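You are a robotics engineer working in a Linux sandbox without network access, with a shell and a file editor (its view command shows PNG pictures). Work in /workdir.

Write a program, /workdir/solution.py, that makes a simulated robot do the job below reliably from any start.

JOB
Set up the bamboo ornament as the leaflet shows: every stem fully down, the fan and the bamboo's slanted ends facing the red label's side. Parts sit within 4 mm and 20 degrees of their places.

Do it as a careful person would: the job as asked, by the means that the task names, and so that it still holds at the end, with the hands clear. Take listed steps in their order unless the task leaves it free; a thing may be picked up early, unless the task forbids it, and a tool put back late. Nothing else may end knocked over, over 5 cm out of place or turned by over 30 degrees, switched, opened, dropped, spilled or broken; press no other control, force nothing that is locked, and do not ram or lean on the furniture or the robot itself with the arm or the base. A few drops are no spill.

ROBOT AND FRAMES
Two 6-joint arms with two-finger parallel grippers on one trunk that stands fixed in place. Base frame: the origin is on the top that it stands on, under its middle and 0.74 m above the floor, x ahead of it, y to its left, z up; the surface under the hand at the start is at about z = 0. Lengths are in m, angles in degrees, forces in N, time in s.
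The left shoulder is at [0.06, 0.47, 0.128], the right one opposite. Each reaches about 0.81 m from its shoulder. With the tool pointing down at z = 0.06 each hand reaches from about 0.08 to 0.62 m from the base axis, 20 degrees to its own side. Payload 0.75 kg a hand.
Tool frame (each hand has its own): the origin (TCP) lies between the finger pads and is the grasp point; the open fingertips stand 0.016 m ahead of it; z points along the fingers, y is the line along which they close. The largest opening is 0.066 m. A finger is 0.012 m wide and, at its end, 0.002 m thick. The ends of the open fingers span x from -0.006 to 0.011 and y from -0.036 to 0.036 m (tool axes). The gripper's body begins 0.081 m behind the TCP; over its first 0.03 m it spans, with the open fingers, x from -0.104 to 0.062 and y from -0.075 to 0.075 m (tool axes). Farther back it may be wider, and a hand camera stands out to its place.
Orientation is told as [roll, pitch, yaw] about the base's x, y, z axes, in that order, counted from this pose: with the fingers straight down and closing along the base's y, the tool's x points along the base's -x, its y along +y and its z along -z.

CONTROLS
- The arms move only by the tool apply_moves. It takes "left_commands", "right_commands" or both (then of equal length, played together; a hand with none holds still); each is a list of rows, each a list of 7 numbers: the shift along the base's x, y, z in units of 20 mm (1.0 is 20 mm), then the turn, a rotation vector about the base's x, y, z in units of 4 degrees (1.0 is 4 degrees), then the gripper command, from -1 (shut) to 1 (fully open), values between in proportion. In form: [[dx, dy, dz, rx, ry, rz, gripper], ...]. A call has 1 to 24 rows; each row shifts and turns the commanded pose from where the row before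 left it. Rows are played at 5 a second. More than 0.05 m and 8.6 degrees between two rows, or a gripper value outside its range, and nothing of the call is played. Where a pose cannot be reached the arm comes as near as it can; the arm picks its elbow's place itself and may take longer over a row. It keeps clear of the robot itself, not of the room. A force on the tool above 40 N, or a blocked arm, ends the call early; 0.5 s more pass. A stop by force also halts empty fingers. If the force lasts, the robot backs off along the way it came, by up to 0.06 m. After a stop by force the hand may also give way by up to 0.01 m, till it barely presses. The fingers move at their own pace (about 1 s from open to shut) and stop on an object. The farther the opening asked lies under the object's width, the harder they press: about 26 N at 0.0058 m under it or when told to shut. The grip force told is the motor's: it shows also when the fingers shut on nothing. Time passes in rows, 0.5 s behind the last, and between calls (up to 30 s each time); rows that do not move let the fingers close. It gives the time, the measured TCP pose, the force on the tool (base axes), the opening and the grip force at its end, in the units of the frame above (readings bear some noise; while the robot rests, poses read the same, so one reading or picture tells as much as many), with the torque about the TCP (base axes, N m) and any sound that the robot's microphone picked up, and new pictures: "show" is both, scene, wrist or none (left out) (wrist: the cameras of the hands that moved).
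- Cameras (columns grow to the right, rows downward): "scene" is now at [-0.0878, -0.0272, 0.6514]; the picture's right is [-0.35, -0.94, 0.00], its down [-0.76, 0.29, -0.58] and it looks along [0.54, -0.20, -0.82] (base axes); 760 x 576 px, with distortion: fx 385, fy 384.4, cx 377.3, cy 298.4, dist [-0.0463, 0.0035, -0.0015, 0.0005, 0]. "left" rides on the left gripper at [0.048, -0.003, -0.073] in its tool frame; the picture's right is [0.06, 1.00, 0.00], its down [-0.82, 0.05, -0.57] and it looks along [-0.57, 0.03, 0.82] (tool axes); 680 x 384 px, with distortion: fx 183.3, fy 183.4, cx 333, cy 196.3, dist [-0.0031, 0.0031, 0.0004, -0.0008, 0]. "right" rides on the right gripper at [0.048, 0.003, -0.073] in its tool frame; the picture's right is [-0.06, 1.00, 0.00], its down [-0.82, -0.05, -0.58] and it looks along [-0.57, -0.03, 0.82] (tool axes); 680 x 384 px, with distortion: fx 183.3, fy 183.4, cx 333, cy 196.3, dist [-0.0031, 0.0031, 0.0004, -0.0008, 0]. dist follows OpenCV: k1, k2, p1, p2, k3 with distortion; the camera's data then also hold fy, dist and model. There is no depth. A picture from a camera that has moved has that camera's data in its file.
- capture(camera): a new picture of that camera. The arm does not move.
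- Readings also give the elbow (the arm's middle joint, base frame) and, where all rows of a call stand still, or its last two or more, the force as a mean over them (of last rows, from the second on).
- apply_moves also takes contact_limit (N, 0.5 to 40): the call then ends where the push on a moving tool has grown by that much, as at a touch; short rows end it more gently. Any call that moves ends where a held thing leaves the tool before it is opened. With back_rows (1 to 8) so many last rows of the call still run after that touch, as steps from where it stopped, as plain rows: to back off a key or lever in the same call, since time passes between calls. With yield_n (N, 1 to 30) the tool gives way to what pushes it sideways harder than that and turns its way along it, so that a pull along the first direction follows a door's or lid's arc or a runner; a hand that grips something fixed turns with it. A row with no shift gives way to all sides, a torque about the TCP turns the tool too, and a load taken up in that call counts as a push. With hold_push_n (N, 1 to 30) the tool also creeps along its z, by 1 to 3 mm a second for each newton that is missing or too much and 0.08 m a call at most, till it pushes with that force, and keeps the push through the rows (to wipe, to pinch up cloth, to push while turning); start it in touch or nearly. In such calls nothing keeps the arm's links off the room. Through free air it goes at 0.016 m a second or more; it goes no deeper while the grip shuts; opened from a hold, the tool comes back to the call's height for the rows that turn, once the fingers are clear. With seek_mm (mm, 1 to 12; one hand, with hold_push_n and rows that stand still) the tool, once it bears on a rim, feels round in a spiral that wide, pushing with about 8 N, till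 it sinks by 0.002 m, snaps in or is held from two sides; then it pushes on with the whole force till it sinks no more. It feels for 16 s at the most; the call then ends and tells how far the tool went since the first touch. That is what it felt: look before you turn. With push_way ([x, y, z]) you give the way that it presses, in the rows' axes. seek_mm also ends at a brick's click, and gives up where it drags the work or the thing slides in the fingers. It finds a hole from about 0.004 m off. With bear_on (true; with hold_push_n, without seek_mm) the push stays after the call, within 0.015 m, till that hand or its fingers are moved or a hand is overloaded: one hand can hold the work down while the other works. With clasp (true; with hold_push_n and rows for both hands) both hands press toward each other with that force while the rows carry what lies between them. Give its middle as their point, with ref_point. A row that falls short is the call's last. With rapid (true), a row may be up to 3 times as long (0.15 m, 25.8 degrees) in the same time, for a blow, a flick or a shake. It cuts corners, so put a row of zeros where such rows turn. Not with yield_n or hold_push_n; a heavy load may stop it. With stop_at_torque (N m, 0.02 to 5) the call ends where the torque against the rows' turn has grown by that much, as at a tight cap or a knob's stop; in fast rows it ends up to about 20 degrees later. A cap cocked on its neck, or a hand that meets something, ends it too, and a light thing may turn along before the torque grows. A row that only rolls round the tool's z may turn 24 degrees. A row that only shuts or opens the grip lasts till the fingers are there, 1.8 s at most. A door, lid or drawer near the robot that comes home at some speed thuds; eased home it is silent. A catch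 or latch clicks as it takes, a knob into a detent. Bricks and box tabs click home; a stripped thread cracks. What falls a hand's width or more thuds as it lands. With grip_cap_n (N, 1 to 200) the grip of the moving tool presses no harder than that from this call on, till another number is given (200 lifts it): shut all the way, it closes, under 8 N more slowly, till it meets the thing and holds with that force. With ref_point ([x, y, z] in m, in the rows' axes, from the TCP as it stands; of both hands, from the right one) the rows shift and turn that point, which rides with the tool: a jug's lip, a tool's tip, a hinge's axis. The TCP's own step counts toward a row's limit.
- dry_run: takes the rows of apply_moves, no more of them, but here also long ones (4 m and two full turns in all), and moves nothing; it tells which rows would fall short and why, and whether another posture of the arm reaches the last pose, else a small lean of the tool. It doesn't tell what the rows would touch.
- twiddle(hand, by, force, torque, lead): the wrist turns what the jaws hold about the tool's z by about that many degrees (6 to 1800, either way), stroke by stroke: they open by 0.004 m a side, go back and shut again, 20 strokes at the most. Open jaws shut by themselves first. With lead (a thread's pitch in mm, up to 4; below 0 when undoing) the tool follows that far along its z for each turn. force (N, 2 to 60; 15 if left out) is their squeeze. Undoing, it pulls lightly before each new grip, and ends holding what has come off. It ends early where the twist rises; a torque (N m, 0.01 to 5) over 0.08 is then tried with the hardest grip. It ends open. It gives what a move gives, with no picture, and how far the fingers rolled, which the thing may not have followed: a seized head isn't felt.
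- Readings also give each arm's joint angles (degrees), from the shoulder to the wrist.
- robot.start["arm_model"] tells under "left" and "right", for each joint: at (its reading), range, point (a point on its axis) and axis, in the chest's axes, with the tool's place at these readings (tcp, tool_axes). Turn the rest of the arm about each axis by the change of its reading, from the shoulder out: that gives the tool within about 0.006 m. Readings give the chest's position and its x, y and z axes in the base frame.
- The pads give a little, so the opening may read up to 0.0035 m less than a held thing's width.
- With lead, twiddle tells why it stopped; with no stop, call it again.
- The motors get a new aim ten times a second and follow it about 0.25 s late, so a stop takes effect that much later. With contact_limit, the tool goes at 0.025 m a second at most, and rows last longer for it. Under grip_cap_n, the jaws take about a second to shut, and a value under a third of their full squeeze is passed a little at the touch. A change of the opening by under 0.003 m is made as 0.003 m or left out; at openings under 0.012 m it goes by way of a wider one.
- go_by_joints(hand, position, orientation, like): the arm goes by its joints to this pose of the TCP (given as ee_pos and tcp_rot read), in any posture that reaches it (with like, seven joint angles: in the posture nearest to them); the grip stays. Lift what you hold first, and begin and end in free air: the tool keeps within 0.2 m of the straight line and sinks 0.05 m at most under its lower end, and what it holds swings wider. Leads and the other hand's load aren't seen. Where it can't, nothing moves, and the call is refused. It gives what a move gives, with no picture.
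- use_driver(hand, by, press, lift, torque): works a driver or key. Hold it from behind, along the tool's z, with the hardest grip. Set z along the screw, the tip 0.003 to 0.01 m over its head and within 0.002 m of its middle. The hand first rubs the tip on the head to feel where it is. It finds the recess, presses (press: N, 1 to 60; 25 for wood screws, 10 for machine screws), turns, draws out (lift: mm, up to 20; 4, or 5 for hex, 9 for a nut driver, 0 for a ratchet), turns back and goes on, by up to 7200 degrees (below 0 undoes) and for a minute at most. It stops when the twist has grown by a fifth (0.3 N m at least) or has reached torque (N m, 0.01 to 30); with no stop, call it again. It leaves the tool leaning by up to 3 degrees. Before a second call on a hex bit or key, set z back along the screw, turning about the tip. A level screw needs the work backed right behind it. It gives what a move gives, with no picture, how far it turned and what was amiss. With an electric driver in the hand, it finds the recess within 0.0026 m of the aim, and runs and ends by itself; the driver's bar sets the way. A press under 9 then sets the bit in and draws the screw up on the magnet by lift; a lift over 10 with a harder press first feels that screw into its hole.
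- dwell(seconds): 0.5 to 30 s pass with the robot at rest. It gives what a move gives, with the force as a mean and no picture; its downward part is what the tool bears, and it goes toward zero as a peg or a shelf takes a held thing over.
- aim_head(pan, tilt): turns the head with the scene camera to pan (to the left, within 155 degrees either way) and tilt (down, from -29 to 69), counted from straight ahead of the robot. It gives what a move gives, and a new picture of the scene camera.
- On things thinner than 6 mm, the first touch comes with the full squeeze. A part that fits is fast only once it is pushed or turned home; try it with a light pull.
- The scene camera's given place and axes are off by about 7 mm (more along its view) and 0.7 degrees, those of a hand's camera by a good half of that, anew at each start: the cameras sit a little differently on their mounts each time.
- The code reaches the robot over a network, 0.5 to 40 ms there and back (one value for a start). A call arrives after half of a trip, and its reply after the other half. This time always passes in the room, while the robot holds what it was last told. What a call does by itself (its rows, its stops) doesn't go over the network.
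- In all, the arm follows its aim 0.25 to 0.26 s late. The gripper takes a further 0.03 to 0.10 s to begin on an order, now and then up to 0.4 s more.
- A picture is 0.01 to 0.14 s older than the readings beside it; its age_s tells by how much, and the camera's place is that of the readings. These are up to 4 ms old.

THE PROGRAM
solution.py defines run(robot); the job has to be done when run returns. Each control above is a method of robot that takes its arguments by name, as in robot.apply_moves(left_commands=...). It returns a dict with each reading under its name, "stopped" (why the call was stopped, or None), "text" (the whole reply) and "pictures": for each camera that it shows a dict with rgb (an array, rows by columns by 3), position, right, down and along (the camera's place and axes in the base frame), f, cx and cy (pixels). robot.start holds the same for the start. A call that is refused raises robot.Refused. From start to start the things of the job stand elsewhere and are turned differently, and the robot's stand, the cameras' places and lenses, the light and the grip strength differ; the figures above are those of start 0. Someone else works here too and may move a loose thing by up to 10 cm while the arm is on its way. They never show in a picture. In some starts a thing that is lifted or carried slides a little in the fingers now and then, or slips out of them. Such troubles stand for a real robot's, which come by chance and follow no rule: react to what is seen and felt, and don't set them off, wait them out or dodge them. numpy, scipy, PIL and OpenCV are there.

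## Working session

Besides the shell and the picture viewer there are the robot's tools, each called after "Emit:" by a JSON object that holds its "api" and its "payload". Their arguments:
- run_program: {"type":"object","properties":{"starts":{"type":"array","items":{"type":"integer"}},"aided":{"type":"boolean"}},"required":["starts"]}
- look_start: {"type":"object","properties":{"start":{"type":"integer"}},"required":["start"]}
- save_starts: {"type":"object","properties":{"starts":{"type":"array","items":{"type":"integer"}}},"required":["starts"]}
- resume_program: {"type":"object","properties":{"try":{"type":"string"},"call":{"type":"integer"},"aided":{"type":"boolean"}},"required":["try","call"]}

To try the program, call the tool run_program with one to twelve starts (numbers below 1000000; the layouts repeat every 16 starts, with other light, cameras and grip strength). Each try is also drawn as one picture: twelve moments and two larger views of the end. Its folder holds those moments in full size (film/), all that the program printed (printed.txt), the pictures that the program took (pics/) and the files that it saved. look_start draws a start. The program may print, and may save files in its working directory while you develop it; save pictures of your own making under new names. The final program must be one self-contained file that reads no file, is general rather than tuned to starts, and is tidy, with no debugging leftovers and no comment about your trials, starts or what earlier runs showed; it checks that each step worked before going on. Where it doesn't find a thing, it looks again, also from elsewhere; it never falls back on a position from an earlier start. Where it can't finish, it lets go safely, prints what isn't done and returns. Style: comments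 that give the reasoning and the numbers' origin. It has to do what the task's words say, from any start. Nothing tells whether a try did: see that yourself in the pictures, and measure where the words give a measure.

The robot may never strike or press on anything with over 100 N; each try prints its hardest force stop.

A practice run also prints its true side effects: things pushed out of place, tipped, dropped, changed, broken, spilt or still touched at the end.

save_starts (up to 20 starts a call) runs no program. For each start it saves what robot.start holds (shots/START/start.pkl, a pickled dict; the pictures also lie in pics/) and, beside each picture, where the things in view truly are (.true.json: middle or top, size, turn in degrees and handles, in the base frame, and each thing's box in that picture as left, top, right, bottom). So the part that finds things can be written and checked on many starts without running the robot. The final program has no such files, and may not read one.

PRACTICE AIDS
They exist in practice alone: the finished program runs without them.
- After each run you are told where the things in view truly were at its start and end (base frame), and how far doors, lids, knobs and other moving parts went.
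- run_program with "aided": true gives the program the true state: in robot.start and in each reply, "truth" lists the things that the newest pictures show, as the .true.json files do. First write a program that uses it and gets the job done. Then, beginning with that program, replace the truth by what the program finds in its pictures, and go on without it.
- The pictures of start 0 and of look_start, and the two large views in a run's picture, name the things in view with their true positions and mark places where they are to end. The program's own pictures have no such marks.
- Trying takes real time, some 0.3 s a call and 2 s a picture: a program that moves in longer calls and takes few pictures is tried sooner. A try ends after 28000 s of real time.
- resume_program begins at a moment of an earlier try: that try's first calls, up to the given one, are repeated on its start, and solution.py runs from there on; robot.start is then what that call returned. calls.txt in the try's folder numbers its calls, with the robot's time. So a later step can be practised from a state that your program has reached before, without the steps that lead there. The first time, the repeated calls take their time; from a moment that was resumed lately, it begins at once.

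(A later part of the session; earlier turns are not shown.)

```bash
cd /workdir && cat src/h_plan.py dev/trace.py lib.py
```

```text
# ---------------------------------------------------------------- where to look from

def outlooks(arm, targets, distances, shun_other):
    """Postures, clear of everything, from which the arm's camera has one of the targets in the
    open upper part of its picture. Gives them with the camera's poses."""
    count, rng = len(targets), arm.scene.rng
    roll = rng.uniform(-np.pi, np.pi, count) * (rng.random(count) < 0.5)
    tools = (tool_facing(rng.uniform(-np.pi, np.pi, count), rng.uniform(0, 85 * DEG, count))
             @ turn(Z, roll))
    cameras = tools @ arm.camera
    pixels = rng.uniform([0.2, 0.16], [0.8, 0.33], (count, 2)) * arm.lens.size
    rays = unit((cameras[:, :3, :3] @ arm.lens.rays(pixels)[..., None])[..., 0])
    tools[:, :3, 3] = targets - rays * rng.uniform(*distances, (count, 1)) - cameras[:, :3, 3]
    q, room = posture(tools, arm.shoulder)
    good = np.flatnonzero(room > 2 * DEG)[:400]
    good = good[arm.clearance(q[good], shun_other=shun_other) > 16 * MM]
    return q[good], tools[good] @ arm.camera


def showing(lens, area, cameras, points, near):
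    """How well each camera shows each point, from 0 to 1, and from which direction. Beyond `near`
    things get small; flat views come out dark, and steep ones hide a part's stem under its head."""
    toward = cameras[..., None, :3, 3] - points
    inside = lookup(area, lens.pixels(carry(inverse(cameras), points))) > 0
    slope = np.interp(unit(toward)[..., 2], [0.25, 0.5, 0.87, 1], [0.02, 1, 1, 0.35])
    return inside * slope * np.minimum(1, near / norm(toward)) ** 2, unit(toward)


def offers(arm, points, weights, distances, earlier, solids, shun_other=False):
    """Outlooks on some points: postures, camera poses, and how much each adds to earlier views.
    A point that has been seen is worth less, and hardly anything from the same direction."""
    targets = points[arm.scene.rng.choice(len(points), 4000, p=weights / weights.sum())]
    q, cameras = outlooks(arm, targets, distances, shun_other)
    near = np.mean(distances)
    # The arm comes to rest a degree or two off, so the points must be well inside the picture.
    area = cv2.erode(arm.lens.open_area(arm.camera, arm.width), np.ones((21, 21), np.uint8))
    gain, directions = showing(arm.lens, area, cameras, points, near)
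    for view in earlier:
        seen, direction = showing(view.lens, view.bits, view.camera, points, near)
        alike = np.exp(-norm(directions - direction) ** 2 / 0.6)
        gain *= 1 - seen * view.sees(points, solids) * (0.3 + 0.65 * alike)
    best = np.argsort(-gain @ weights)[:max(60, 4000 // len(points))]
    screen = arm.other.screen(arm.other.ahead[:1]) if shun_other else None
    free = unhidden(cameras[best, :3, 3], points, solids, screen)
    return q[best], cameras[best], (gain[best] * free) @ weights


# ---------------------------------------------------------------- how to hold a part

AZIMUTHS = np.arange(0, 360, 10) * DEG
BACK_OFF = 45 * MM              # the fingers come and go along their own axis from this far
HOVER = (HOLE_DEPTH + 12) * MM  # over its seat, a part waits 12 mm above the hole
LET_GO = 12 * MM                # it is let go this far above its seat, and slides down the rest
SPARE = 10 * MM                 # the fingers open at least this much wider than what they take
REPICK, HANDOVER = 6, 12        # what these detours cost, on the scale of ease()


class Grasps:
    """The ways to hold a kind of part. Each has a height on its axis, a tilt (0: from the top,
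    180: from the foot) and a depth (how far the TCP goes past the axis), and comes in all
    AZIMUTHS round the axis. `tools` are the tool's poses in the part's frame."""

    def __init__(self, kind):
        hold, self.tilt, self.depth = grid(range(len(kind.holds)), np.r_[0:91:10, 110, 130, 155, 180],
                                           [-12, -7, 0]).T
        self.height, half = np.array(kind.holds)[hold.astype(int)].T
        self.width = 2 * half * MM
        self.tools = (along(Z, self.height[:, None] * MM) @ tool_facing(AZIMUTHS, self.tilt[:, None] * DEG)
                      @ along(Z, self.depth[:, None] * MM))
        # A hold with the fingertips alone is less sure, and so is one from the side: there the
        # part can swing about the line between the pads, and the arm is at its softest.
        self.cost = (self.depth / 9) ** 2 + np.sin(self.tilt * DEG) ** 2
        own = kind.solids(ORIGIN)
        self.usable = np.zeros(self.tools.shape[:2], bool)
        for n, tools in enumerate(self.tools):
            if self.depth[n] < -10 and half[n] > STEM:
                continue
            tools = tools if kind.depth else tools[:1]
            shut, apart = gripper_balls(self.width[n] + 3 * MM), gripper_balls(self.width[n] + SPARE)
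            coming = tools[:, None] @ along(Z, np.linspace(0, -BACK_OFF, 4))
            self.usable[n] = ((gaps(carry(tools, shut[:, :3]), shut[:, 3], own).min(-1) > 0)
                              & (gaps(carry(coming, apart[:, :3]), apart[:, 3], own).min((1, 2)) > 4 * MM))

    def rate(self, rating, wanted):
        """Applies a rating to the wanted grasps; gives a table (way, azimuth) of costs."""
        costs = np.full(self.usable.shape, np.inf)
        for width in np.unique(self.width):
            chosen = np.broadcast_to(wanted, costs.shape) & (self.width == width)[:, None]
            if chosen.any():
                costs[chosen] = rating(self.tools[chosen], width)
        return costs


GRASPS = {kind: Grasps(kind) for kind in set(ORDER)}


def ease(arm, stages, solids, shun_other=False):
    """Rates short straight moves that belong together. A stage is (tool poses, opening).
    Gives a cost for each move, infinite where it cannot be made."""
    q, room = posture(np.array([tools for tools, _ in stages]), arm.shoulder)
    swing, room = np.abs(q - q[0]).max((0, 2)), room.min(0)
    gap = np.where((room > 0) & (swing < 55 * DEG), AMPLE, -1.0)
    for postures, (_, opening) in zip(q, stages):
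        alive = np.flatnonzero(gap > 0)
        for some in np.array_split(alive, len(alive) // 600 + 1):
            gap[some] = np.minimum(gap[some], arm.clearance(postures[some], gripper_balls(opening),
                                                            solids, shun_other))
    cost = (6 * np.exp(-gap.clip(0) / (5 * MM)) + 1.5 * np.exp(-room.clip(0) / (7 * DEG))
            + (swing / (35 * DEG)) ** 2
            + sum(4 * np.exp(-(norm((q[0] - bad) * arm.LEVERS) / 0.12) ** 2) for bad in arm.shunned))
    return np.where(gap > 1 * MM, cost, np.inf)


def backed_off(tools, share=1.0):
    return tools @ along(Z, -share * BACK_OFF)


def open_stages(tools, width):
    return [(backed_off(tools, share), width + SPARE) for share in (0, 0.5, 1)]


def best_opening(arm, tool, width, solids):
    """The opening that leaves as much room inside the fingers as outside, up to 14 mm a side."""
    q = posture(backed_off(tool, np.linspace(0, 1, 4)), arm.shoulder)[0]
    return max(np.minimum(width + np.r_[8:29:4] * MM, WIDEST), key=lambda opening: min(
        (opening - width) / 2, arm.clearance(q, gripper_balls(opening), solids).min()))


def placing_ease(arm, part, hole, tools, width):
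    """For grasps given as tool poses in the frame of the hole's seat."""
    seat = arm.scene.seat(hole)
    return ease(arm, open_stages(seat @ along(Z, LET_GO) @ tools, width)
                + [(seat @ along(Z, HOVER) @ tools, width)], arm.scene.obstacles(part))


def way_out(part):
    """The shift that frees a part: up its axis out of a hole, else straight up."""
    return (part.frame[:3, 2] if part.upright else Z) * HOVER


def picking_ease(arm, part, tools, width):
    tools = part.frame @ tools
    cost = ease(arm, open_stages(tools, width) + [(shift(way_out(part)) @ tools, width)],
                arm.scene.obstacles(part, LOW_TABLE))
    tips = gripper_balls(width + SPARE)[[0, 3, len(FINGER_BALLS), len(FINGER_BALLS) + 3], :3]
    return np.where(carry(tools, tips)[..., 2].min(-1) > 2 * MM, cost, np.inf)


def best_of(tables):
    """The cheapest entry of {arm: costs (way, azimuth)}: cost, arm, way, azimuth."""
    arm = min(tables, key=lambda arm: tables[arm].min())
    return tables[arm].min(), arm, *np.unravel_index(tables[arm].argmin(), tables[arm].shape)


class Plan:
    """The costs of bringing a part into its hole. One that no hand can put in facing the right
    way goes in turned and is picked up again. `whim` adds chance, so that a new try differs."""

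    def __init__(self, arms, part, hole, whim):
        self.arms, self.part, self.hole, self.whim = arms, part, hole, whim
        self.grasps = grasps = GRASPS[part.kind]
        self.holding = np.where(grasps.usable, grasps.cost[:, None], np.inf)
        self.holding += whim * arms[0].scene.rng.random(self.holding.shape)
        placing = {arm: grasps.rate(lambda *grasp: placing_ease(arm, part, hole, *grasp),
                                    grasps.usable.any(1, keepdims=True)) for arm in arms}
        count = len(AZIMUTHS)
        # What is left to do once it is in the hole, turned by each of the AZIMUTHS.
        self.turning = np.zeros(count)
        if part.kind.faces:
            once = REPICK + np.array([min((self.holding + costs + np.roll(costs, -n, 1)).min()
                                          for costs in placing.values()) for n in range(count)])
            once[::count // part.kind.faces] = 0
            self.turning = np.min([once[n] + np.roll(once, n) for n in range(count)], 0)
        # What is left to do once a hand has it in each grasp.
        self.home = {arm: np.min([np.roll(costs, -n, 1) + self.turning[n] for n in range(count)], 0)
                     for arm, costs in placing.items()}

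    def taking_over(self, taker, tool, width):
        """The costs (way, azimuth) of taking the part out of a hand that has it at `tool`.
        If the taker cannot place it either, it hands it back in another grasp."""
        giver = np.vstack([np.c_[carry(frame, balls[:, :3]), balls[:, 3]] for frame, opening in
                           open_stages(tool, width)[::2] for balls in [gripper_balls(opening)]])

        def rating(tools, width):
            balls = gripper_balls(width + SPARE)
            centres = carry(np.array([tools, backed_off(tools, 0.6)]), balls[:, :3])
            gap = gaps(centres, balls[:, 3], [], (giver[:, :3], giver[:, 3])).min((0, 2))
            return np.where(gap > 4 * MM, 8 * np.exp(-gap.clip(0) / (6 * MM)), np.inf)

        costs = self.holding + np.minimum(self.home[taker], 2 * HANDOVER)
        draw = costs + 5 * taker.scene.rng.random(costs.shape)
        return costs + self.grasps.rate(rating, np.isfinite(costs) & (draw <= np.sort(draw, None)[800]))

    def first_grasp(self):
        """Cost, arm, way and azimuth of the best way to pick the part up."""
        grasps = self.grasps
        # A lying part that is taken far from its middle may swing down as it is lifted.
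        lever = (grasps.height[:, None] - self.part.kind.length / 2) * norm(self.part.frame[:2, 2])
        picking = {arm: self.holding + (lever / 30) ** 2
                   + grasps.rate(lambda *grasp: picking_ease(arm, self.part, *grasp), grasps.usable)
                   for arm in self.arms}
        totals = {arm: picking[arm] + self.home[arm] for arm in self.arms}
        if best_of(totals)[0] > HANDOVER + 6:
            for arm, costs in picking.items():
                for way in np.argsort(costs.min(1))[:14]:
                    grasp = way, costs[way].argmin()
                    if np.isfinite(costs[grasp]):
                        rest = self.taking_over(arm.other, grasps.tools[grasp], grasps.width[way]).min()
                        totals[arm][grasp] = min(totals[arm][grasp], costs[grasp] + HANDOVER + rest)
        return best_of(totals)

    def seating(self):
        """Cost and turn of the best way to put the part in as it is held."""
        arm = self.part.holder
        costs = (placing_ease(arm, self.part, self.hole, turn(Z, AZIMUTHS) @ inverse(self.part.grip), arm.width)
                 + self.turning + self.whim * arm.scene.rng.random(len(AZIMUTHS)))
        return costs.min(), AZIMUTHS[costs.argmin()]

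    def meeting(self):
        """Where both hands can have the held part: its frame, and the taker's way and azimuth."""
        giver, taker, grasps = self.part.holder, self.part.holder.other, self.grasps
        rng, solids, held = giver.scene.rng, giver.scene.obstacles(), inverse(self.part.grip)
        costs, found = self.taking_over(taker, held, giver.width), []
        for grasp in zip(*np.unravel_index(np.argsort(costs, None)[:30], costs.shape)):
            # Between the arms and low, so that it would not fall far.
            frames = (pose(Rotation.random(3000, rng).as_matrix(),
                           rng.uniform([0.15, -0.2, 0.1], [0.42, 0.2, 0.3], (3000, 3)))
                      @ along(Z, -self.part.kind.heart * MM))
            hands = (giver, held, giver.width), (taker, grasps.tools[grasp], grasps.width[grasp[0]])
            for arm, tool, _ in hands:
                frames = frames[posture(frames @ tool, arm.shoulder)[1] > 5 * DEG]
            frames = frames[giver.clearance(posture(frames @ held, giver.shoulder)[0], shun_other=False) > 20 * MM]
            if len(frames):
                total = (costs[grasp] + 4 * frames[:, 2, 3]
                         + sum(ease(arm, open_stages(frames @ tool, width), solids) for arm, tool, width in hands))
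                found.append((total.min(), frames[total.argmin()], *grasp))
        cost, *best = min(found, key=lambda entry: entry[0], default=[np.inf])
        if not np.isfinite(cost):
            raise Trouble(f"the {self.part.kind.name} cannot be handed over as it is held")
        return best


def resting_place(part):
    """The tool pose that lays a held part as low as it can on a free piece of the table."""
    arm, count = part.holder, 6000
    rng, solids = arm.scene.rng, arm.scene.obstacles(table=LOW_TABLE)
    tools = (tool_facing(rng.uniform(-np.pi, np.pi, count), rng.uniform(0, 80 * DEG, count))
             @ turn(Z, rng.uniform(-np.pi, np.pi, count)))
    balls = arm.on_tool()
    lowest = (carry(tools, balls[:, :3])[..., 2] - balls[:, 3]).min(1)
    tools[:, :3, 3] = np.c_[rng.uniform([0.1, -0.35], [0.45, 0.12], (count, 2)), 3 * MM - lowest]
    tools = tools[posture(tools, arm.shoulder)[1] > 0]
    own = part.balls_in(part.grip)
    centres = carry(tools, own[:, :3])
    cost = (ease(arm, open_stages(tools, arm.width) + [(shift(HOVER * Z) @ tools, arm.width)], solids)
            + centres[..., 2].mean(1) / (5 * MM)
            + (AMPLE - gaps(centres, own[:, 3], solids[:-1]).min(1)) / (2 * MM))
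    if not np.isfinite(cost).any():
        raise Trouble(f"there is no room to put the {part.kind.name} down")
    return tools[cost.argmin()]




# ======== development trace (not part of the final program)
import pickle, time, os, functools, traceback
< truncated lines 267-282 >
...d'): log('   HEARD', r['heard'], r['time'], 'call', _T['calls'])
    if r.get('stopped'): log('   STOPPED', r['stopped'], r['time'], 'call', _T['calls'], self.width, self.force)
    _T['reply'] = r; _T['moves'].append((self.side, k.get(self.side + '_commands'), self.reading, self.force, self.width, r['time'], r['stopped'], _T.get('tag'), self.load and self.load.kind.name))
    return r
Arm.call = _call2
_vinit = View.__init__
def _vinit2(self, arm, reply):
    _vinit(self, arm, reply); self.n = len(_T['views'])
    _T['views'].append(dict(tag=_T.get('tag', ''), side=arm.side, reading=self.reading, opening=self.opening, screen=self.screen, call=_T['calls'],
                            jpg=cv2.imencode('.png', self.rgb)[1], truth=reply.get('truth'), t=reply['time'], state=_state(arm.scene)))
View.__init__ = _vinit2
def _truth_of(part):
    sc = _T['job'].scene
    c = [t for t in _T['truth'] if _NAMES.get(t['name'], t['name']) == part.kind.name]
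    b = [t for t in _T['truth'] if t['name'] == 'ornament base']
    if b: _T['off'] = sc.base[:3, 3] - np.array(b[0]['centre']) * [1, 1, 0]
    if not c or part.frame is None or 'off' not in _T: return ''
    L = {PINE: 128, BERRY: 118, PLUM: 125, KALE: 76}.get(part.kind, part.kind.length)
    mine = part.point(L / 2); t = min(c, key=lambda t: norm(t['centre'] + _T['off'] - mine))
    return 'TRUE %s tilt %s/%.0f yaw %s/%.0f' % ((t['centre'] + _T['off'] - mine) / MM, t.get('tilt'), np.arccos(part.frame[2, 2]) / DEG, t.get('yaw'), heading(part.frame) / DEG)
_locate = Fitter.locate
def _locate2(self, rng, by_colour=False):
    f = _locate(self, rng, by_colour); guess, views = self.guess, self.views
    name = next((k.name for k in ORDER if k.look is self.look), 'block')
    _T['fits'].append(dict(name=name, views=[getattr(v, 'n', -1) for v in views], cams=[v.camera for v in views], guess=guess.frame, pivot=guess.pivot, spread=guess.spread, frame=f.frame, support=f.merit, tag=_T.get('tag')))
    if _T.get('tag') not in ('take_stock', 'survey'):
        extra = ''
        if _T.get('part') is not None and _T['part'].kind.look is self.look:
            p = _T['part']; q = Part(p.kind, f.frame); extra = _truth_of(q)
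            if not p.holder: extra += ' col %.2f' % agreement(self.look, f.frame[None], views, [v.sees(carry(f.frame, self.look.points), self.solids) for v in views])[0]
        log('      fit#%d' % (len(_T['fits']) - 1), name[:5], [getattr(v, 'n', -1) for v in views], '%.2f/%d' % (f.merit, f.count), f.steps * guess.spread / ([MM] * 3 + [DEG] * 3), extra)
    return f
Fitter.locate = _locate2
_jfit = Job.fit
def _jfit2(self, part, *a, **k):
    _T['part'] = part
    try: return _jfit(self, part, *a, **k)
    finally: _T['part'] = None
Job.fit = _jfit2
_find_part = find_part
def find_part(part, views, scene):
    f = _find_part(part, views, scene)
    log('    find', part.kind.name, len(views), f and '%.2f/%d' % (f.merit, f.count), f and f.frame[:3, 3] / MM, f and f.frame[:3, 2])
    return f
_calibrate = calibrate
def calibrate(arms, s):
    r = _calibrate(arms, s); _T['cal'] = r[1]; return r
_track = track_base
def track_base(views, scene):
    b = scene.base; r = _track(views, scene); d = dv(b, scene.base)[[0, 1, 5]]
    if not r or np.abs(d).max() > 1: log('      base', r, d)
    return r
def _wrap(cls, name, before=None, after=None):
    f = getattr(cls, name)
    @functools.wraps(f)
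    def g(self, *a, **k):
        old = _T.get('tag'); 
        if before: _T['tag'] = name; log('[%.0f c%d cpu%.0f r%d]' % (_T['time'], _T['calls'], time.process_time(), time.time() % 100000), name, before(self, *a, **k))
        try: r = f(self, *a, **k)
        finally: _T['tag'] = old
        if after: log('    ', name, '->', after(self, r, *a, **k))
        return r
    setattr(cls, name, g)
def _foot(job, part, hole): return (part.point(0) - carry(job.scene.base, HOLE_MOUTHS)[hole]) / MM
def _stock(j):
    return '\n' + '\n'.join('       %s %s %s' % (p.kind.name, 'LOST' if p.lost else '%s %s %.0f' % (p.frame[:3, 3] / MM, p.frame[:3, 2], heading(p.frame) / DEG), '') for p in j.scene.parts) + '\n       stands %s leaflet %s' % ([(h, s.frame[:2, 3] / MM) for h, s in j.scene.stands.items()], j.scene.leaflet is not None and (j.scene.leaflet[:2, 3] / MM, round(heading(j.scene.leaflet) / DEG)))
_wrap(Job, 'survey', lambda j: '', lambda j, r: (_T['cal'].round(2).tolist(), j.scene.base[:2, 3] / MM, heading(j.scene.base) / DEG, [a.errors[:6] / DEG for a in j.arms]))
_wrap(Job, 'take_stock', lambda j, v: len(v), lambda j, r, v: _stock(j))
_wrap(Job, 'search', lambda j: '')
_wrap(Job, 'inspect', lambda j: '', lambda j, r: j.missing())
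_wrap(Job, 'fill', lambda j, h: '================ %d %s' % (h, ORDER[h].name))
_wrap(Job, 'pick', lambda j, arm, p, w, a: (arm.side, p.kind.name, 'h%d t%d d%d az%d' % (GRASPS[p.kind].height[w], GRASPS[p.kind].tilt[w], GRASPS[p.kind].depth[w], a * 10), _truth_of(p)),
      lambda j, r, arm, p, w, a: 'width %.1f force %s' % (arm.width / MM, arm.force))
_wrap(Job, 'insert', lambda j, p, h, t: (p.holder.side, 'turned %.0f' % (t / DEG)))
_wrap(Job, 'hand_over', lambda j, p: '')
_wrap(Job, 'put_down', lambda j, p: '')
_wrap(Job, 'recover', lambda j, t: ('TROUBLE', t, [a.width for a in j.arms]))
_wrap(Job, 'sight', None, lambda j, r, p, h, watching: 'foot %s axis %s' % (_foot(j, p, h), p.frame[:2, 2] / DEG))
_wrap(Job, 'verify', None, lambda j, r, ps, v: '; '.join('%s %s z %.1f yaw %.0f' % (p.kind.name[:5], 'LOST' if p.lost else '', p.frame[2, 3] / MM - HOLE_FLOOR, wrapped(heading(p.frame) - heading(j.scene.base)) / DEG) for p in ps))
_wrap(Plan, 'first_grasp', None, lambda p, r: 'cost %.1f' % r[0])
_wrap(Plan, 'seating', None, lambda p, r: 'cost %.1f' % r[0])
_lower, _nudge, _settle, _setop = Job.lower, Arm.nudge, Arm.settle, Arm.set_opening
def _lower2(self, part, hole, aside):
    _T['low'] = (self, part, hole); _T['steps'] = []
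    try: return _lower(self, part, hole, aside)
    finally: _T['low'] = None; log('     lower', ' '.join(_T['steps']))
def _nudge2(self, offset):
    _nudge(self, offset)
    if _T.get('low'): _T['steps'].append('(%.1f %.1f %.1f|%.1f)' % (*_foot(*_T['low']), self.force[2]))
def _settle2(self, goal, within):
    a = dv(ORIGIN, inverse(goal) @ self.tool); n = _T['calls']; _settle(self, goal, within)
    log('       settle', a, _T['calls'] - n, dv(ORIGIN, inverse(goal) @ self.tool))
def _setop2(self, o):
    _setop(self, o)
    if o == 0: log('       shut %.1f' % (self.width / MM), _T['reply'][self.side + '_grasp_force'])
Job.lower, Arm.nudge, Arm.settle, Arm.set_opening = _lower2, _nudge2, _settle2, _setop2
_jinit = Job.__init__
def _jinit2(self, robot): _jinit(self, robot); _T['job'] = self
Job.__init__ = _jinit2
_run = run
def run(robot):
    try: _run(robot)
    except Exception: log(traceback.format_exc()); raise
    finally:
        j = _T['job']; log('END', _T['time'], _T['calls'], 'pictures', len(_T['views']), 'cpu', time.process_time(), 'r', time.time() % 100000, j.missing())
        pickle.dump(dict(views=_T['views'], fits=_T['fits'], moves=_T['moves'], errors={a.side: a.errors for a in j.arms}, start=robot.start, base=j.scene.base), open('views.pkl', 'wb'))
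import pickle,sys,time,types,glob
exec(''.join(open(f).read() for f in sorted(glob.glob('/workdir/src/*.py'))+['/workdir/dev/util.py']))
from mont import mont
def load(r):
    D=pickle.load(open(f'/workdir/runs/{r}/views.pkl','rb')); rob=types.SimpleNamespace(start=D['start']); scene=Scene()
    arms={s:Arm(rob,s,scene) for s in('right','left')}; arms['right'].other,arms['left'].other=arms['left'],arms['right']
    for s in arms: arms[s].errors=D['errors'][s]
    V=[]
    for d in D['views']:
        v=View.__new__(View); v.arm=arms[d['side']]; v.lens=v.arm.lens; v.__dict__.update({k:d[k] for k in d if k!='side'}); v.__dict__.setdefault('screen',None); v.place(); v.bits=(colour_bits(v.rgb)|OPEN)*v.lens.open_area(v.arm.camera,v.opening); V.append(v)
    scene.base=D['base']; return scene,arms,V
def rect(v,frame,x,y,res=.25):
    xs=np.arange(x[0],x[1],res); ys=np.arange(y[1],y[0],-res); P=np.stack([*np.meshgrid(xs,ys),np.zeros((len(ys),len(xs)))],-1)*MM
    uv=v.pixels(carry(frame,P.reshape(-1,3))).reshape(len(ys),len(xs),2).astype(np.float32)
    return cv2.remap(v.rgb[...,::-1].copy(),uv[...,0],uv[...,1],cv2.INTER_CUBIC)
def ticks(im,x,y,res=.25,step=10):
    im=im.copy()
    for t in range(int(np.ceil(x[0]/step))*step,int(x[1]),step):
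        c=int((t-x[0])/res); cv2.line(im,(c,im.shape[0]-8),(c,im.shape[0]),(255,255,0),1); cv2.putText(im,str(t),(c-8,im.shape[0]-10),0,.3,(255,255,0),1)
    for t in range(int(np.ceil(y[0]/step))*step,int(y[1]),step):
        r=int((y[1]-t)/res); cv2.line(im,(0,r),(8,r),(255,255,0),1); cv2.putText(im,str(t),(10,r+3),0,.3,(255,255,0),1)
    return im

def recal(sc,arms,V):
    S=[(v,*h) for v in V if v.tag=='survey' for h in [find_holes(v)] if h]; sc.base,m=calibrate([arms['right'],arms['left']],S)
    for v in V: v.place()
    b=[t for v in V for t in v.truth or [] if t['name']=='ornament base']
    if b: sc.off=sc.base[:3,3]-np.array(b[0]['centre'])*[1,1,0]

RUNS=sorted(r[5:] for r in glob.glob('/workdir/runs/00[89]_*'.replace('/workdir/','')))
import os
def loadc(r):
    """load, with a cached recalibration"""
    sc,arms,V=load(r); f=f'/workdir/runs/{r}/cal.pkl'
    if not os.path.exists(f):
        S=[(v,*h) for v in V if v.tag.startswith(('survey','close')) for h in [find_holes(v)] if h]; A=[arms['right'],arms['left']]
        base,m=calibrate(A,S); base,m=calibrate(A,[s for s,x in zip(S,m) if x<1.1])
        pickle.dump((base,{s:a.errors for s,a in arms.items()}),open(f,'wb'))
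    sc.base,e=pickle.load(open(f,'rb'))
    for s in arms: arms[s].errors=e[s]
    for v in V: v.place()
    b=[t for v in V for t in v.truth or [] if t['name']=='ornament base'][0]
    c=np.array(b['centre'])*[1,1,0]; sc.T=shift(sc.base[:3,3]-c)
    return sc,arms,V
def things(V):
    th={}
    for v in V:
        for t in v.truth or []:
            n=t['name']
            if n=='pine sprig':
                k=[k for k in th if k.startswith('pine') and norm(np.subtract(th[k]['centre'],t['centre']))<.02]
                n=k[0] if k else f'pine{len(th)}'
            th.setdefault(n,t)
    return th
def true_scene(sc,V):
    th=things([v for v in V if v.tag=='survey']); allth=things(V)
    sc.parts=[Part(KINDS[t['name']],sc.T@truth_frame(t)) for t in th.values() if t['name'] in KINDS]; sc.stands={}
    for n,t in allth.items():
        F=sc.T@shift(np.array(t['centre'])*[1,1,0])@turn(Z,t.get('yaw',0)*DEG)
        if 'stand' in n:
            a,b=np.array(t['size'][:2])*500; sc.stands[round(a),round(b)]=Solid(F,(-a,a),(-b,b),(0,28))
        if 'leaflet' in n: sc.leaflet=F@along(Y,-.0965)
    sc.unseen=[]
def draw(v,look,frame,im=None,col=(0,255,255),k=1,solids=None):
    if im is None: im=cv2.resize(v.rgb[...,::-1],None,fx=k,fy=k,interpolation=cv2.INTER_CUBIC)
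    P=outline(look,frame,v)[0]; W=carry(frame,P)
    if solids is not None and len(W): W=W[unhidden(v.eye,W,solids)]
    for x,y in (v.pixels(W)+.5)*k-.5: cv2.circle(im,(int(round(x)),int(round(y))),1 if k>2 else 0,col,-1)
    return im
def crop(v,look,frames,size=300,solids=None,gamma=.7):
    P=v.pixels(carry(frames[0],np.vstack([p.points for p in look.pieces]))); P=np.clip(P,0,v.lens.size); c=(P.min(0)+P.max(0))/2; h=max((P.max(0)-P.min(0)).max()/2*1.2,20); k=size/2/h
    M=np.array([[k,0,size/2-k*c[0]],[0,k,size/2-k*c[1]]]); im=cv2.warpAffine(v.rgb[...,::-1],M,(size,size),flags=cv2.INTER_CUBIC); im=(255*(im/255.)**gamma).astype(np.uint8)
    for F,col in zip(frames,[(255,255,0),(0,0,255),(255,0,255)]):
        W=carry(F,outline(look,F,v)[0])
        if solids is not None and len(W): W=W[unhidden(v.eye,W,solids)]
        for x,y in v.pixels(W)@M[:,:2].T+M[:,2]: cv2.circle(im,(int(round(x*8)),int(round(y*8))),6,col,-1,cv2.LINE_AA,3)
    return im
def err(p,F):
    """centre error (mm), axis error, yaw error"""
    c=np.array([[0,0,p.kind.length*MM/2]]); d=(carry(F,c)-carry(p.frame,c))[0]/MM
    return d,np.arccos(np.clip(F[:3,2]@p.frame[:3,2],-1,1))/DEG,(wrapped((heading(F)-heading(p.frame))*(2 if p.kind is FAN else 1))/(2 if p.kind is FAN else 1)/DEG if p.kind.faces else 0)
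def paint(v):
    im=(cv2.cvtColor(v.rgb,cv2.COLOR_RGB2GRAY)[...,None]*np.ones(3)*.3).astype(np.uint8)
    for b,c in [(PALE,(200,200,200)),(WOOD,(120,190,210)),(BROWN,(20,70,140)),(NEEDLES,(200,160,0)),(GREEN,(0,220,0)),(GOLD,(0,255,255)),(RED,(0,0,255)),(PINK,(200,130,255)),(PURPLE,(255,0,150))]: im[v.bits&b>0]=c
    im[v.bits==0]=0
    return im

def load2(r):
    """a traced run of the full program"""
    if not r.startswith('/'): r=glob.glob(f'/workdir/runs/*{r}')[-1]
    D=pickle.load(open(f'{r}/views.pkl','rb')); rob=types.SimpleNamespace(start=D['start']); scene=Scene()
    arms={s:Arm(rob,s,scene) for s in('right','left')}; arms['right'].other,arms['left'].other=arms['left'],arms['right']
    for s in arms: arms[s].errors=D['errors'][s]
    class VS:
        def __init__(s): s.c={}
        def __len__(s): return len(D['views'])
        def __getitem__(s,n):
            if isinstance(n,slice): return [s[i] for i in range(*n.indices(len(s)))]
            if n not in s.c:
                d=D['views'][n]
                v=View.__new__(View); v.arm=arms[d['side']]; v.lens=v.arm.lens; v.__dict__.update({k:d[k] for k in d if k not in('side','jpg')}); v.rgb=cv2.imdecode(d['jpg'],1); v.n=n; v.place(); v.bits=(colour_bits(v.rgb)|OPEN)*v.lens.open_area(v.arm.camera,v.opening); s.c[n]=v
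            return s.c[n]
    return D,scene,arms,VS()
def set_state(sc,st):
    sc.base,sc.leaflet=st['base'],st['leaflet']; sc.unseen=[]
    sc.stands={h:Solid(f@along(Z,-STAND_TOP/2*MM),(-h[0],h[0]),(-h[1],h[1]),(0,STAND_TOP)) for h,f in st['stands'].items()}
    for p,(F,lost,holder) in zip(sc.parts,st['parts']): p.place=F; p.lost=lost or bool(holder)
def fit_views(D,V,n):
    f=D['fits'][n]; vs=[V[i] for i in f['views']]
    for v,c in zip(vs,f['cams']): v.camera=c
    return f,vs
def kind_of(name): return next(k for k in ORDER if k.name==name)
def restore(r,view,call=None):
    """the state at a view (or at a later call with the same grips)"""
    D,sc,arms,V=load2(r); v=V[view]; set_state(sc,v.state); mv=D['moves']
    def at(c):
        for a in arms.values():
            for m in mv[:c][::-1]:
                if m[0]==a.side: a.reading=m[2]; a.width=m[4]; a.opening=m[4]; break
    at(v.call)
    for p,s in zip(sc.parts,v.state['parts']):
        if s[2]: p.lost=False; p.pass_to(arms[s[2]])
    if call: at(call)
    return D,sc,arms,V
def blockers(arm,q,lim=.02):
    c,r=arm_balls(q,arm.shoulder,arm.on_tool())
    for s in arm.scene.obstacles():
        d=s.distance(c)-r
        if d.min()<lim: print('   solid',(s.frame[:3,3]/MM).round().tolist(),(s.half/MM).round().tolist(),'ball',d.argmin(),'of',len(c),round(d.min()/MM))
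    oc,orr=arm.other.claim(); d=cdist(c,oc)-orr-r[:,None]
    if d.min()<lim: print('   other',round(d.min()/MM))
```

```bash
cd /workdir && grep -n "find pine\|take_stock\|TROUBLE\|=====" runs/015_start52/log.txt | cut -c1-200 | head -90
```

```text
2:[96 c23 cpu11 r73394] take_stock 15
5:    find pine sprig 15 0.77/232 [ 305.5 -368.2    4.1] [-0.1 -0.1  1. ]
6:    find pine sprig 15 0.72/216 [ 214.3 -424.9   13.7] [ 0.8 -0.5 -0. ]
12:    find pine sprig 18 0.86/209 [ 214.5 -424.5   14.3] [ 0.8 -0.5 -0. ]
13:    find pine sprig 18 None None None
14:    find pine sprig 19 None None None
15:    find pine sprig 20 None None None
16:    find pine sprig 21 None None None
17:    find pine sprig 22 None None None
18:     take_stock -> 
30:[180 c35 cpu53 r73596] fill ================ 0 short bamboo
32:[180 c35 cpu54 r73597] recover ('TROUBLE', Trouble('no way was found to take the short bamboo'), [0.0661, 0.0661])
43:[222 c43 cpu60 r73651] take_stock 5
44:    find pine sprig 5 None None None
46:    find pine sprig 6 None None None
47:    find pine sprig 7 None None None
48:    find pine sprig 8 None None None
49:    find pine sprig 9 None None None
50:    find pine sprig 10 None None None
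51:     take_stock -> 
63:[267 c50 cpu78 r73725] recover ('TROUBLE', Trouble('no way was found to take the short bamboo'), [0.0661, 0.0661])
74:[308 c59 cpu83 r73773] take_stock 5
75:    find pine sprig 5 None None None
77:    find pine sprig 6 None None None
78:    find pine sprig 7 None None None
79:    find pine sprig 8 None None None
80:    find pine sprig 9 None None None
81:    find pine sprig 10 None None None
82:     take_stock -> 
94:[354 c67 cpu98 r73847] recover ('TROUBLE', Trouble('no way was found to take the short bamboo'), [0.0661, 0.0661])
105:[401 c77 cpu103 r73908] take_stock 5
106:    find pine sprig 5 None None None
108:    find pine sprig 6 None None None
109:    find pine sprig 7 None None None
110:    find pine sprig 8 None None None
111:    find pine sprig 9 None None None
112:    find pine sprig 10 None None None
113:     take_stock -> 
125:[444 c85 cpu116 r73970] recover ('TROUBLE', Trouble('no way was found to take the short bamboo'), [0.0661, 0.0661])
136:[489 c94 cpu123 r74024] take_stock 5
137:    find pine sprig 5 None None None
139:    find pine sprig 6 None None None
140:    find pine sprig 7 None None None
141:    find pine sprig 8 None None None
142:    find pine sprig 9 None None None
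143:    find pine sprig 10 0.56/165 [ 313.8 -358.4    5.2] [-0.3 -0.4  0.9]
144:     take_stock -> 
156:[530 c100 cpu142 r74081] recover ('TROUBLE', Trouble('no way was found to take the short bamboo'), [0.0661, 0.0661])
167:[581 c111 cpu149 r74125] take_stock 5
168:    find pine sprig 5 None None None
170:    find pine sprig 6 None None None
171:    find pine sprig 7 None None None
172:    find pine sprig 8 0.43/174 [ 316.7 -359.6    0.3] [-0.3 -0.3  0.9]
173:    find pine sprig 11 None None None
174:    find pine sprig 12 None None None
175:     take_stock -> 
187:[646 c122 cpu170 r74194] recover ('TROUBLE', Trouble('no way was found to take the short bamboo'), [0.0661, 0.0661])
199:[694 c131 cpu176 r74238] take_stock 5
200:    find pine sprig 5 None None None
202:    find pine sprig 6 None None None
203:    find pine sprig 7 None None None
204:    find pine sprig 8 None None None
205:    find pine sprig 9 None None None
206:    find pine sprig 10 0.81/217 [ 303.5 -370.5    5.3] [-0. -0.  1.]
207:     take_stock -> 
258:[848 c224 cpu202 r74424] fill ================ 1 middle bamboo
279:[900 c255 cpu205 r74477] fill ================ 2 tall bamboo
335:[1024 c321 cpu220 r74752] fill ================ 3 pine sprig
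369:[1075 c350 cpu226 r74874] fill ================ 4 pine sprig
399:[1130 c379 cpu235 r74962] fill ================ 5 berry sprig
429:[1178 c408 cpu241 r75046] fill ================ 6 plum blossom sprig
453:[1229 c437 cpu245 r75128] fill ================ 7 gold fan
474:[1272 c466 cpu249 r75197] fill ================ 8 kale rosette
```

```bash
cd /workdir && cat src/c_parts.py | head -210; cat src/bb_looks.py
```

```text
# ---------------------------------------------------------------- the ornament
# Sizes in mm, measured on the parts. The base's frame lies on the table under its middle with
# the red label toward -y. A part's frame lies in its foot with z along its stem; the fan and the
# bamboos' slanted ends face its -y, so a part in its place is turned just like the base.
BASE_HALF, BASE_TOP, RIM_TOP, HOLE_FLOOR = 75, 65, 68, 35
HOLE_DEPTH = BASE_TOP - HOLE_FLOOR
STEM, CANE = 5.8, 13.8  # radii of the sprigs' stems and of the bamboos
HOLES = MM * np.array([(17, 5), (-17, 5), (0, 40), (-51, 44), (51, 44),
                       (55, -8), (-55, -8), (28, -46), (-28, -46)])
HOLE_RADII = MM * np.array([14.4] * 3 + [6.4] * 6)
HOLE_MOUTHS = np.c_[HOLES, np.full(len(HOLES), BASE_TOP * MM)]


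CUT, BORE = 40, 9.3  # the slanted end's drop from back to front, and the radius of its hollow
STEM_PROFILE = [(0, 4.6), (1.5, STEM), (52, STEM)]


class Kind:
    """A sort of part: a round stem up to the neck, and above it a head of the given radius.
    `faces` is the number of its sides that may face the label; 0 if that does not matter.
    `holds` lists where the fingers may take it: (height, half its thickness there).
    `plain` is the usual merit of its outline's fit where it stands or lies free."""

    faces, depth, plain = 0, None, 0.75

    def __init__(self, name, length, neck, stem, head, colour):
        self.name, self.length, self.neck, self.stem, self.head = name, length, neck, stem, head
        self.colour, self.look = colour, Look(colour)
        self.heart = (neck + length) / 2  # the middle of what has that colour
        self.holds = [(height, stem) for height in np.r_[neck - 8:14:-13]]

    def add_stem(self, head_colours):
        # Its lowest 30 mm may be in a hole, so wood says nothing there.
        self.look.add_round_patches(0, [(0, STEM), (30, STEM)], 4, BROWN, head_colours | WOOD)
        self.look.add_round_patches(0, [(30, STEM), (52, STEM)], 5, BROWN, head_colours)
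        self.look.add_piece(np.vstack([ring(r, z) for z, r in STEM_PROFILE]), 0.15, BROWN | DARK)

    def stem_balls(self):
        return [(0, 0, z, self.stem) for z in np.arange(self.stem, self.neck, self.stem + 3)]


class Bamboo(Kind):
    faces = 1

    def __init__(self, name, length):
        super().__init__(name, length, length - CUT, CANE, CANE, GREEN)
        self.heart = length / 2 - 5
        self.holds = [(height, CANE) for height in np.r_[self.neck + 1:14:-14]]
        slope, middle = 1.48, length - CUT / 2
        normal = unit(np.array([0, -slope, 1]))
        waist = (self.neck + 15) / 2
        self.look.add_round_patches(0, [(0, CANE), (30, CANE)], 4, GREEN, WOOD | PALE)
        self.look.add_round_patches(0, [(30, CANE), (waist, CANE)], 5, GREEN)
        self.look.add_round_patches(1, [(waist, CANE), (self.neck - 10, CANE)], 5, GREEN)
        self.look.add_round_patches(2, [(self.neck - 10, CANE), (length, CANE)], 10, GREEN,
                                    keep=lambda p: p[:, 2] < middle + slope * p[:, 1] - 2)
        self.look.add_patches(2, ring(11.6, middle, 14, slope), 60 * normal, WOOD | PALE)
        self.look.add_patches(2, ring(5.5, middle, 6, slope), 60 * normal, WOOD | BROWN | PRINT, DARK)
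        self.look.add_around(ring(CANE + 8, 45, 5), ring(8, length + 2, 6, slope), ring(8, length + 15, 6))
        rim = ring(CANE, middle, 24, slope)
        self.look.add_piece(np.vstack([ring(CANE - 1.4, 0), ring(CANE - 0.2, 1.5), rim]), 0.3,
                            np.repeat([GREEN, GREEN, GREEN | WOOD | PALE], 24))
        self.look.add_piece(rim, 0.3, WOOD | PALE, normals=normal)
        self.look.add_piece(ring(BORE, middle, 24, slope), 0.2, tint=DARKER, normals=normal)
        for node in np.r_[length - 54:HOLE_DEPTH:-55]:  # light bands, 4 mm wide
            for z, sense in (node - 2, 1), (node + 2, -1):
                self.look.add_piece(ring(CANE, z)[::sense], 0.3, tint=YELLOWER, normals=ring(1, 0)[::sense])

    def solids(self, frame):
        return [cylinder(frame, CANE, (0, self.length), slant=CUT)]

    def balls(self):
        """(n, 4) in the part's frame, the foot first."""
        return MM * np.array(self.stem_balls() + [(0, 0, self.neck + 2, CANE),
                                                  (0, 4, self.length - 22, 11), (0, 8, self.length - 8, 7)])


class Sprig(Kind):
    """Its head is given as a profile [(z, radius)]."""

    def __init__(self, name, profile, colour, plain, other_colours=0, rough=1.8):
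        super().__init__(name, profile[-1][0], profile[0][0], STEM, max(r for _, r in profile), colour)
        self.plain = plain
        self.add_stem(colour | other_colours)
        low, high = profile[1][0] + 4, profile[-2][0] - 5  # where its sides run about parallel
        self.holds += [(height, self.head) for height in np.linspace(low, high, 1 + (high - low) // 10)]
        profile = [(self.neck, 0)] + profile + [(self.length, 0)]
        self.look.add_round_patches(1, profile[:4], 7, colour | other_colours)
        self.look.add_round_patches(2, profile[3:], 7, colour, other_colours)
        self.look.add_around(ring(self.head + 7, self.heart, 8), ring(6, self.length + 8, 3),
                             ring(12, self.neck - 10, 3))
        self.look.add_piece(np.vstack([ring(r, z) for z, r in profile[1:-1]]), rough, colour | other_colours)

    def solids(self, frame):
        return [cylinder(frame, STEM, (0, self.neck + 4)),
                cylinder(frame, self.head, (self.neck, self.length), dome=7)]

    def balls(self):
        end = min(self.head, (self.length - self.neck) / 2)
        return MM * np.array(self.stem_balls() + [
            (0, 0, z, self.head) for z in np.linspace(self.neck + end, self.length - end, 4)])


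class Fan(Kind):
    """A plate, `depth` thick either way: a sector of 40 mm radius and 86 degrees from the stem's
    top, with a red sun on both faces."""

    faces, depth = 2, 2

    def __init__(self, name):
        super().__init__(name, 90, 56, STEM, 27, GOLD)
        self.add_stem(GOLD | RED)
        self.heart = 76
        self.holds += [(72, self.depth), (80, self.depth)]
        radius, angle = grid([15, 22, 29, 36], np.linspace(-36, 36, 6) * DEG).T
        arc = np.linspace(-43, 43, 9) * DEG
        rim = np.c_[39 * np.sin(arc), 0 * arc, 50 + 39 * np.cos(arc)]
        for side in (-1, 1):
            points = np.c_[radius * np.sin(angle), 0 * angle + 2 * side, 50 + radius * np.cos(angle)]
            sun = np.hypot(points[:, 0], points[:, 2] - 76) < 7.3
            areas = np.outer(radius * 1.75, side * Y)
            self.look.add_patches(1, points[~sun], areas[~sun], GOLD, RED)
            self.look.add_patches(2, ring(4, 0, 5)[:, [0, 2, 1]] + [0, 2 * side, 76], 30 * side * Y, RED)
        self.look.add_patches(1, rim, 35 * (rim - 50 * Z) / 40, GOLD, WOOD)
        self.look.add_around(rim * 1.2 - 10 * Z, grid([-12, 12], [-12, 12], [76]), ring(18, 52, 4))
        plate = np.vstack([rim, [(-4, 0, 55.5), (4, 0, 55.5)]])
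        self.look.add_piece(np.vstack([plate - 1.7 * Y, plate + 1.7 * Y]), 0.5, GOLD)

    def solids(self, frame):
        thick = (-self.depth, self.depth)
        return [cylinder(frame, STEM, (0, self.neck)), Solid(frame, (-16, 16), thick, (self.neck, 90)),
                Solid(frame, (-self.head, self.head), thick, (68, 85))]

    def balls(self):
        return MM * np.array(self.stem_balls() + [(0, 0, 68, 9)]
                             + [(x, 0, 85 - x * x / 60, 6) for x in range(-22, 23, 11)])


SHORT, MIDDLE, TALL = Bamboo("short bamboo", 125), Bamboo("middle bamboo", 155), Bamboo("tall bamboo", 185)
PINE = Sprig("pine sprig", [(60, 4), (78, 12.5), (95, 14), (114, 13.5), (126, 6)], NEEDLES, 1.05)
BERRY = Sprig("berry sprig", [(61, 6), (68, 12.8), (90, 13), (103, 12.5), (115, 5)], RED, 1.15)
PLUM = Sprig("plum blossom sprig", [(62, 5), (69, 10.5), (95, 11), (116, 10.5), (124, 5)], PINK, 0.82)
KALE = Sprig("kale rosette", [(50, 14.5), (58, 20.7), (66, 21.5), (73, 15.5), (77, 8)], PURPLE, 1.2, NEEDLES, 1.2)
FAN = Fan("gold fan")
ORDER = [SHORT, MIDDLE, TALL, PINE, PINE, BERRY, PLUM, FAN, KALE]  # the leaflet's, and HOLES'


def block_look(half_x, half_y, height):
    """The outline of a wooden block and of its top."""
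    look = Look(WOOD)
    look.add_around(grid([-half_x - 8, half_x + 8], np.linspace(-half_y, half_y, 5), [height]),
                    grid(np.linspace(-half_x, half_x, 5), [-half_y - 8, half_y + 8], [height]))
    top = grid([-half_x, half_x], [-half_y, half_y], [height])[[0, 2, 3, 1]]
    look.add_piece(np.vstack([top, top * [1, 1, 0]]), 0.5, WOOD | PALE | BROWN | GOLD)
    look.add_piece(top, 0.25, WOOD | PALE, normals=Z)
    return look


def base_look():
    look = block_look(BASE_HALF, BASE_HALF, RIM_TOP)
    for quarter in range(4):
        side = turn(Z, quarter * 90 * DEG)
        wall = side @ shift(-BASE_HALF * Y) @ turn(X, 90 * DEG)
        look.add_flat_patches(0, side @ shift(RIM_TOP * Z), (-75, 68), (-74, -68), 14, WOOD, PART_COLOURS)
        look.add_flat_patches(1, side @ shift(BASE_TOP * Z), (-62, 62), (-66, -56), 20, PALE | WOOD, PART_COLOURS)
        look.add_flat_patches(2, wall, (-75, 75), (2, 14), 20, WOOD | GOLD | BROWN)
        look.add_flat_patches(3, wall, (-24, 24), (24, 44), 12, WOOD | GOLD | BROWN if quarter else RED)
    for mouth, radius in zip(HOLE_MOUTHS / MM, HOLE_RADII / MM):
        look.add_patches(4, mouth + ring(0.5 * radius, 0, 3), 50 * Z, DARK | BROWN | PART_COLOURS)
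        look.add_piece(mouth + ring(radius, 0), 0.1, tint=DARKER, normals=Z)
    return look


STAND_TOP, STAND_FLOOR = 28, 6


def stand_look(half_x, half_y):
    look = block_look(half_x, half_y, STAND_TOP)
    look.add_flat_patches(0, shift(STAND_TOP * Z), (-half_x, half_x), (-half_y, half_y), 11,
                          WOOD, PART_COLOURS | BROWN)
    return look


# The leaflet's frame lies in the middle of its lower edge, its face toward -y.
LEAFLET_HALF, LEAFLET_SLOPE, LEAFLET_LEAN = 210, 300, 28 * DEG


def leaflet_look():
    """Its three brown pictures, and the blank paper around them."""
    look, sheet = Look(), shift([-5, 0, 0]) @ turn(X, 90 * DEG - LEAFLET_LEAN)
    for x, y in ((92, 190), (20, 120)), ((-12, 55), (25, 55)), ((-188, -128), (168, 212)):
        look.add_flat_patches(0, sheet, x, y, 14, PRINT, PART_COLOURS)
    for x, y in (((-205, 205), (3, 14)), ((66, 84), (14, 125)), ((196, 208), (14, 280)),
                 ((-40, -22), (14, 135)), ((-208, -198), (14, 240)), ((-205, -120), (226, 238)),
                 ((-205, 205), (140, 148))):
        look.add_flat_patches(1, sheet, x, y, 16, PALE)
    return look


BASE_LOOK, LEAFLET_LOOK = base_look(), leaflet_look()
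STANDS = {half: stand_look(*half) for half in ((83, 64), (64, 64))}  # the bamboos', the sprigs'


# ---------------------------------------------------------------- how things look
# Each pixel gets a bit for every colour that it could be. The ranges of hue (degrees), saturation
# and brightness hold about nine in ten pixels of that surface, in light and in shade.
COLOUR_RANGES = [
    ((46, 102), (0.56, 1), (14, 170)),    # bamboo
    ((74, 140), (0.2, 0.64), (8, 160)),   # pine needles, the kale's outer leaves
    ((25, 48), (0.85, 1), (60, 255)),     # the fan
    ((-2, 12), (0.55, 1), (30, 255)),     # berries, the fan's sun, the label
    ((-23, -1), (0.3, 0.95), (40, 255)),  # plum blossom
    ((-80, -22), (0.3, 1), (25, 255)),    # kale
    ((10, 29), (0.33, 0.85), (18, 175)),  # stems
    ((27, 62), (0.22, 0.84), (100, 255)),  # light wood, the bamboos' cut
    ((-120, 240), (0, 0.25), (125, 255)),  # paper, the base's top
    ((5, 45), (0.3, 0.8), (30, 215)),     # the leaflet's brown pictures
    ((-120, 240), (0, 1), (0, 75))]       # holes, deep shade, the robot
GREEN, NEEDLES, GOLD, RED, PINK, PURPLE, BROWN, WOOD, PALE, PRINT, DARK, OPEN = (
    1 << bit for bit in range(len(COLOUR_RANGES) + 1))  # OPEN: not covered by the own fingers
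DARKER, YELLOWER = unit(np.array([(-1, -1, -1), (1.5, 0.7, -1.5)]))  # tints, as directions in RGB
PART_COLOURS = GREEN | NEEDLES | GOLD | RED | PINK | PURPLE


def colour_bits(rgb):
    hsv = cv2.cvtColor(cv2.GaussianBlur(rgb.astype(np.float32), (3, 3), 0.6), cv2.COLOR_RGB2HSV)
    hsv[..., 0] = (hsv[..., 0] + 120) % 360 - 120
    bits = np.zeros(rgb.shape[:2], np.uint16)
    for bit, ranges in enumerate(COLOUR_RANGES):
        bits |= (cv2.inRange(hsv, *zip(*ranges)) > 0).astype(np.uint16) << bit
    return bits


def ring(radius, z, count=24, slope=0.0, start=0.0):
    angle = (np.arange(count) + start) * 2 * np.pi / count
    x, y = radius * np.cos(angle), radius * np.sin(angle)
    return np.c_[x, y, z + slope * y]


class Look:
    """A thing's appearance, given in mm in its own frame.
    Patches are bits of its surface, for finding it: each has a place, an area (as a vector along
    its normal), the colours that speak for it and those that say nothing. They come in numbered
    sections, which all count alike.
    Points around it are such that its main colour has to end before them.
    Pieces give the outlines that serve to measure it: convex hulls of points or, if they have
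    `normals`, closed lines on its surface, with their inside to the left. That inside is known
    by its colours or by a tint against the outside. The real line strays from theirs by `rough`."""

    Piece = namedtuple("Piece", "points rough colours tint normals")

    def __init__(self, colour=0):
        self.colour = colour
        self.points, self.areas, self.around = np.zeros((3, 0, 3), np.float32)
        self.good, self.idle, self.sections = np.zeros((3, 0), np.uint16)
        self.pieces = []

    def add_patches(self, section, points, areas, good, idle=0):
        self.sections = np.append(self.sections, np.full(len(points), section))
        self.points = np.vstack([self.points, MM * points], dtype=np.float32)
        self.areas = np.vstack([self.areas, np.broadcast_to(areas, points.shape)], dtype=np.float32)
        self.good = np.append(self.good, np.full(len(points), good, np.uint16))
        self.idle = np.append(self.idle, np.full(len(points), idle, np.uint16))

    def add_around(self, *points):
        self.around = np.vstack([self.around, *(MM * np.array(p) for p in points)], dtype=np.float32)

    def add_piece(self, points, rough, colours=0, tint=(0, 0, 0), normals=None):
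        colours = np.broadcast_to(colours, len(points)).astype(np.uint16)
        self.pieces.append(self.Piece(MM * points, rough * MM, colours, tint, normals))

    def add_round_patches(self, section, profile, count, good, idle=0, keep=None):
        """Of the surface turned from a profile [(z, radius)], a ring of them every 7 mm or so."""
        for (z0, r0), (z1, r1) in zip(profile, profile[1:]):
            rings = max(1, round(np.hypot(z1 - z0, r1 - r0) / 7))
            for n in range(rings):
                z, r = z0 + (z1 - z0) * (n + 0.5) / rings, r0 + (r1 - r0) * (n + 0.5) / rings
                start = 0.382 * len(self.points) / count  # staggered by the golden angle
                points = ring(max(r - 1, 0), z, count, start=start)
                areas = ring(z1 - z0, r0 - r1, count, start=start)
                kept = keep(points) if keep else slice(None)
                self.add_patches(section, points[kept], areas[kept] * 2 * np.pi * r / count / rings,
                                 good, idle)

    def add_flat_patches(self, section, frame, x, y, step, good, idle=0):
        """Of a rectangle in the x-y plane of a frame (whose position is in mm as well)."""
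        counts = [max(1, round((high - low) / step)) for low, high in (x, y)]
        points = grid(*(np.linspace(low, high, 2 * count + 1)[1::2]
                        for (low, high), count in zip((x, y), counts)), [0])
        area = (x[1] - x[0]) * (y[1] - y[0]) / len(points)
        self.add_patches(section, carry(frame, points), area * frame[:3, 2], good, idle)
```

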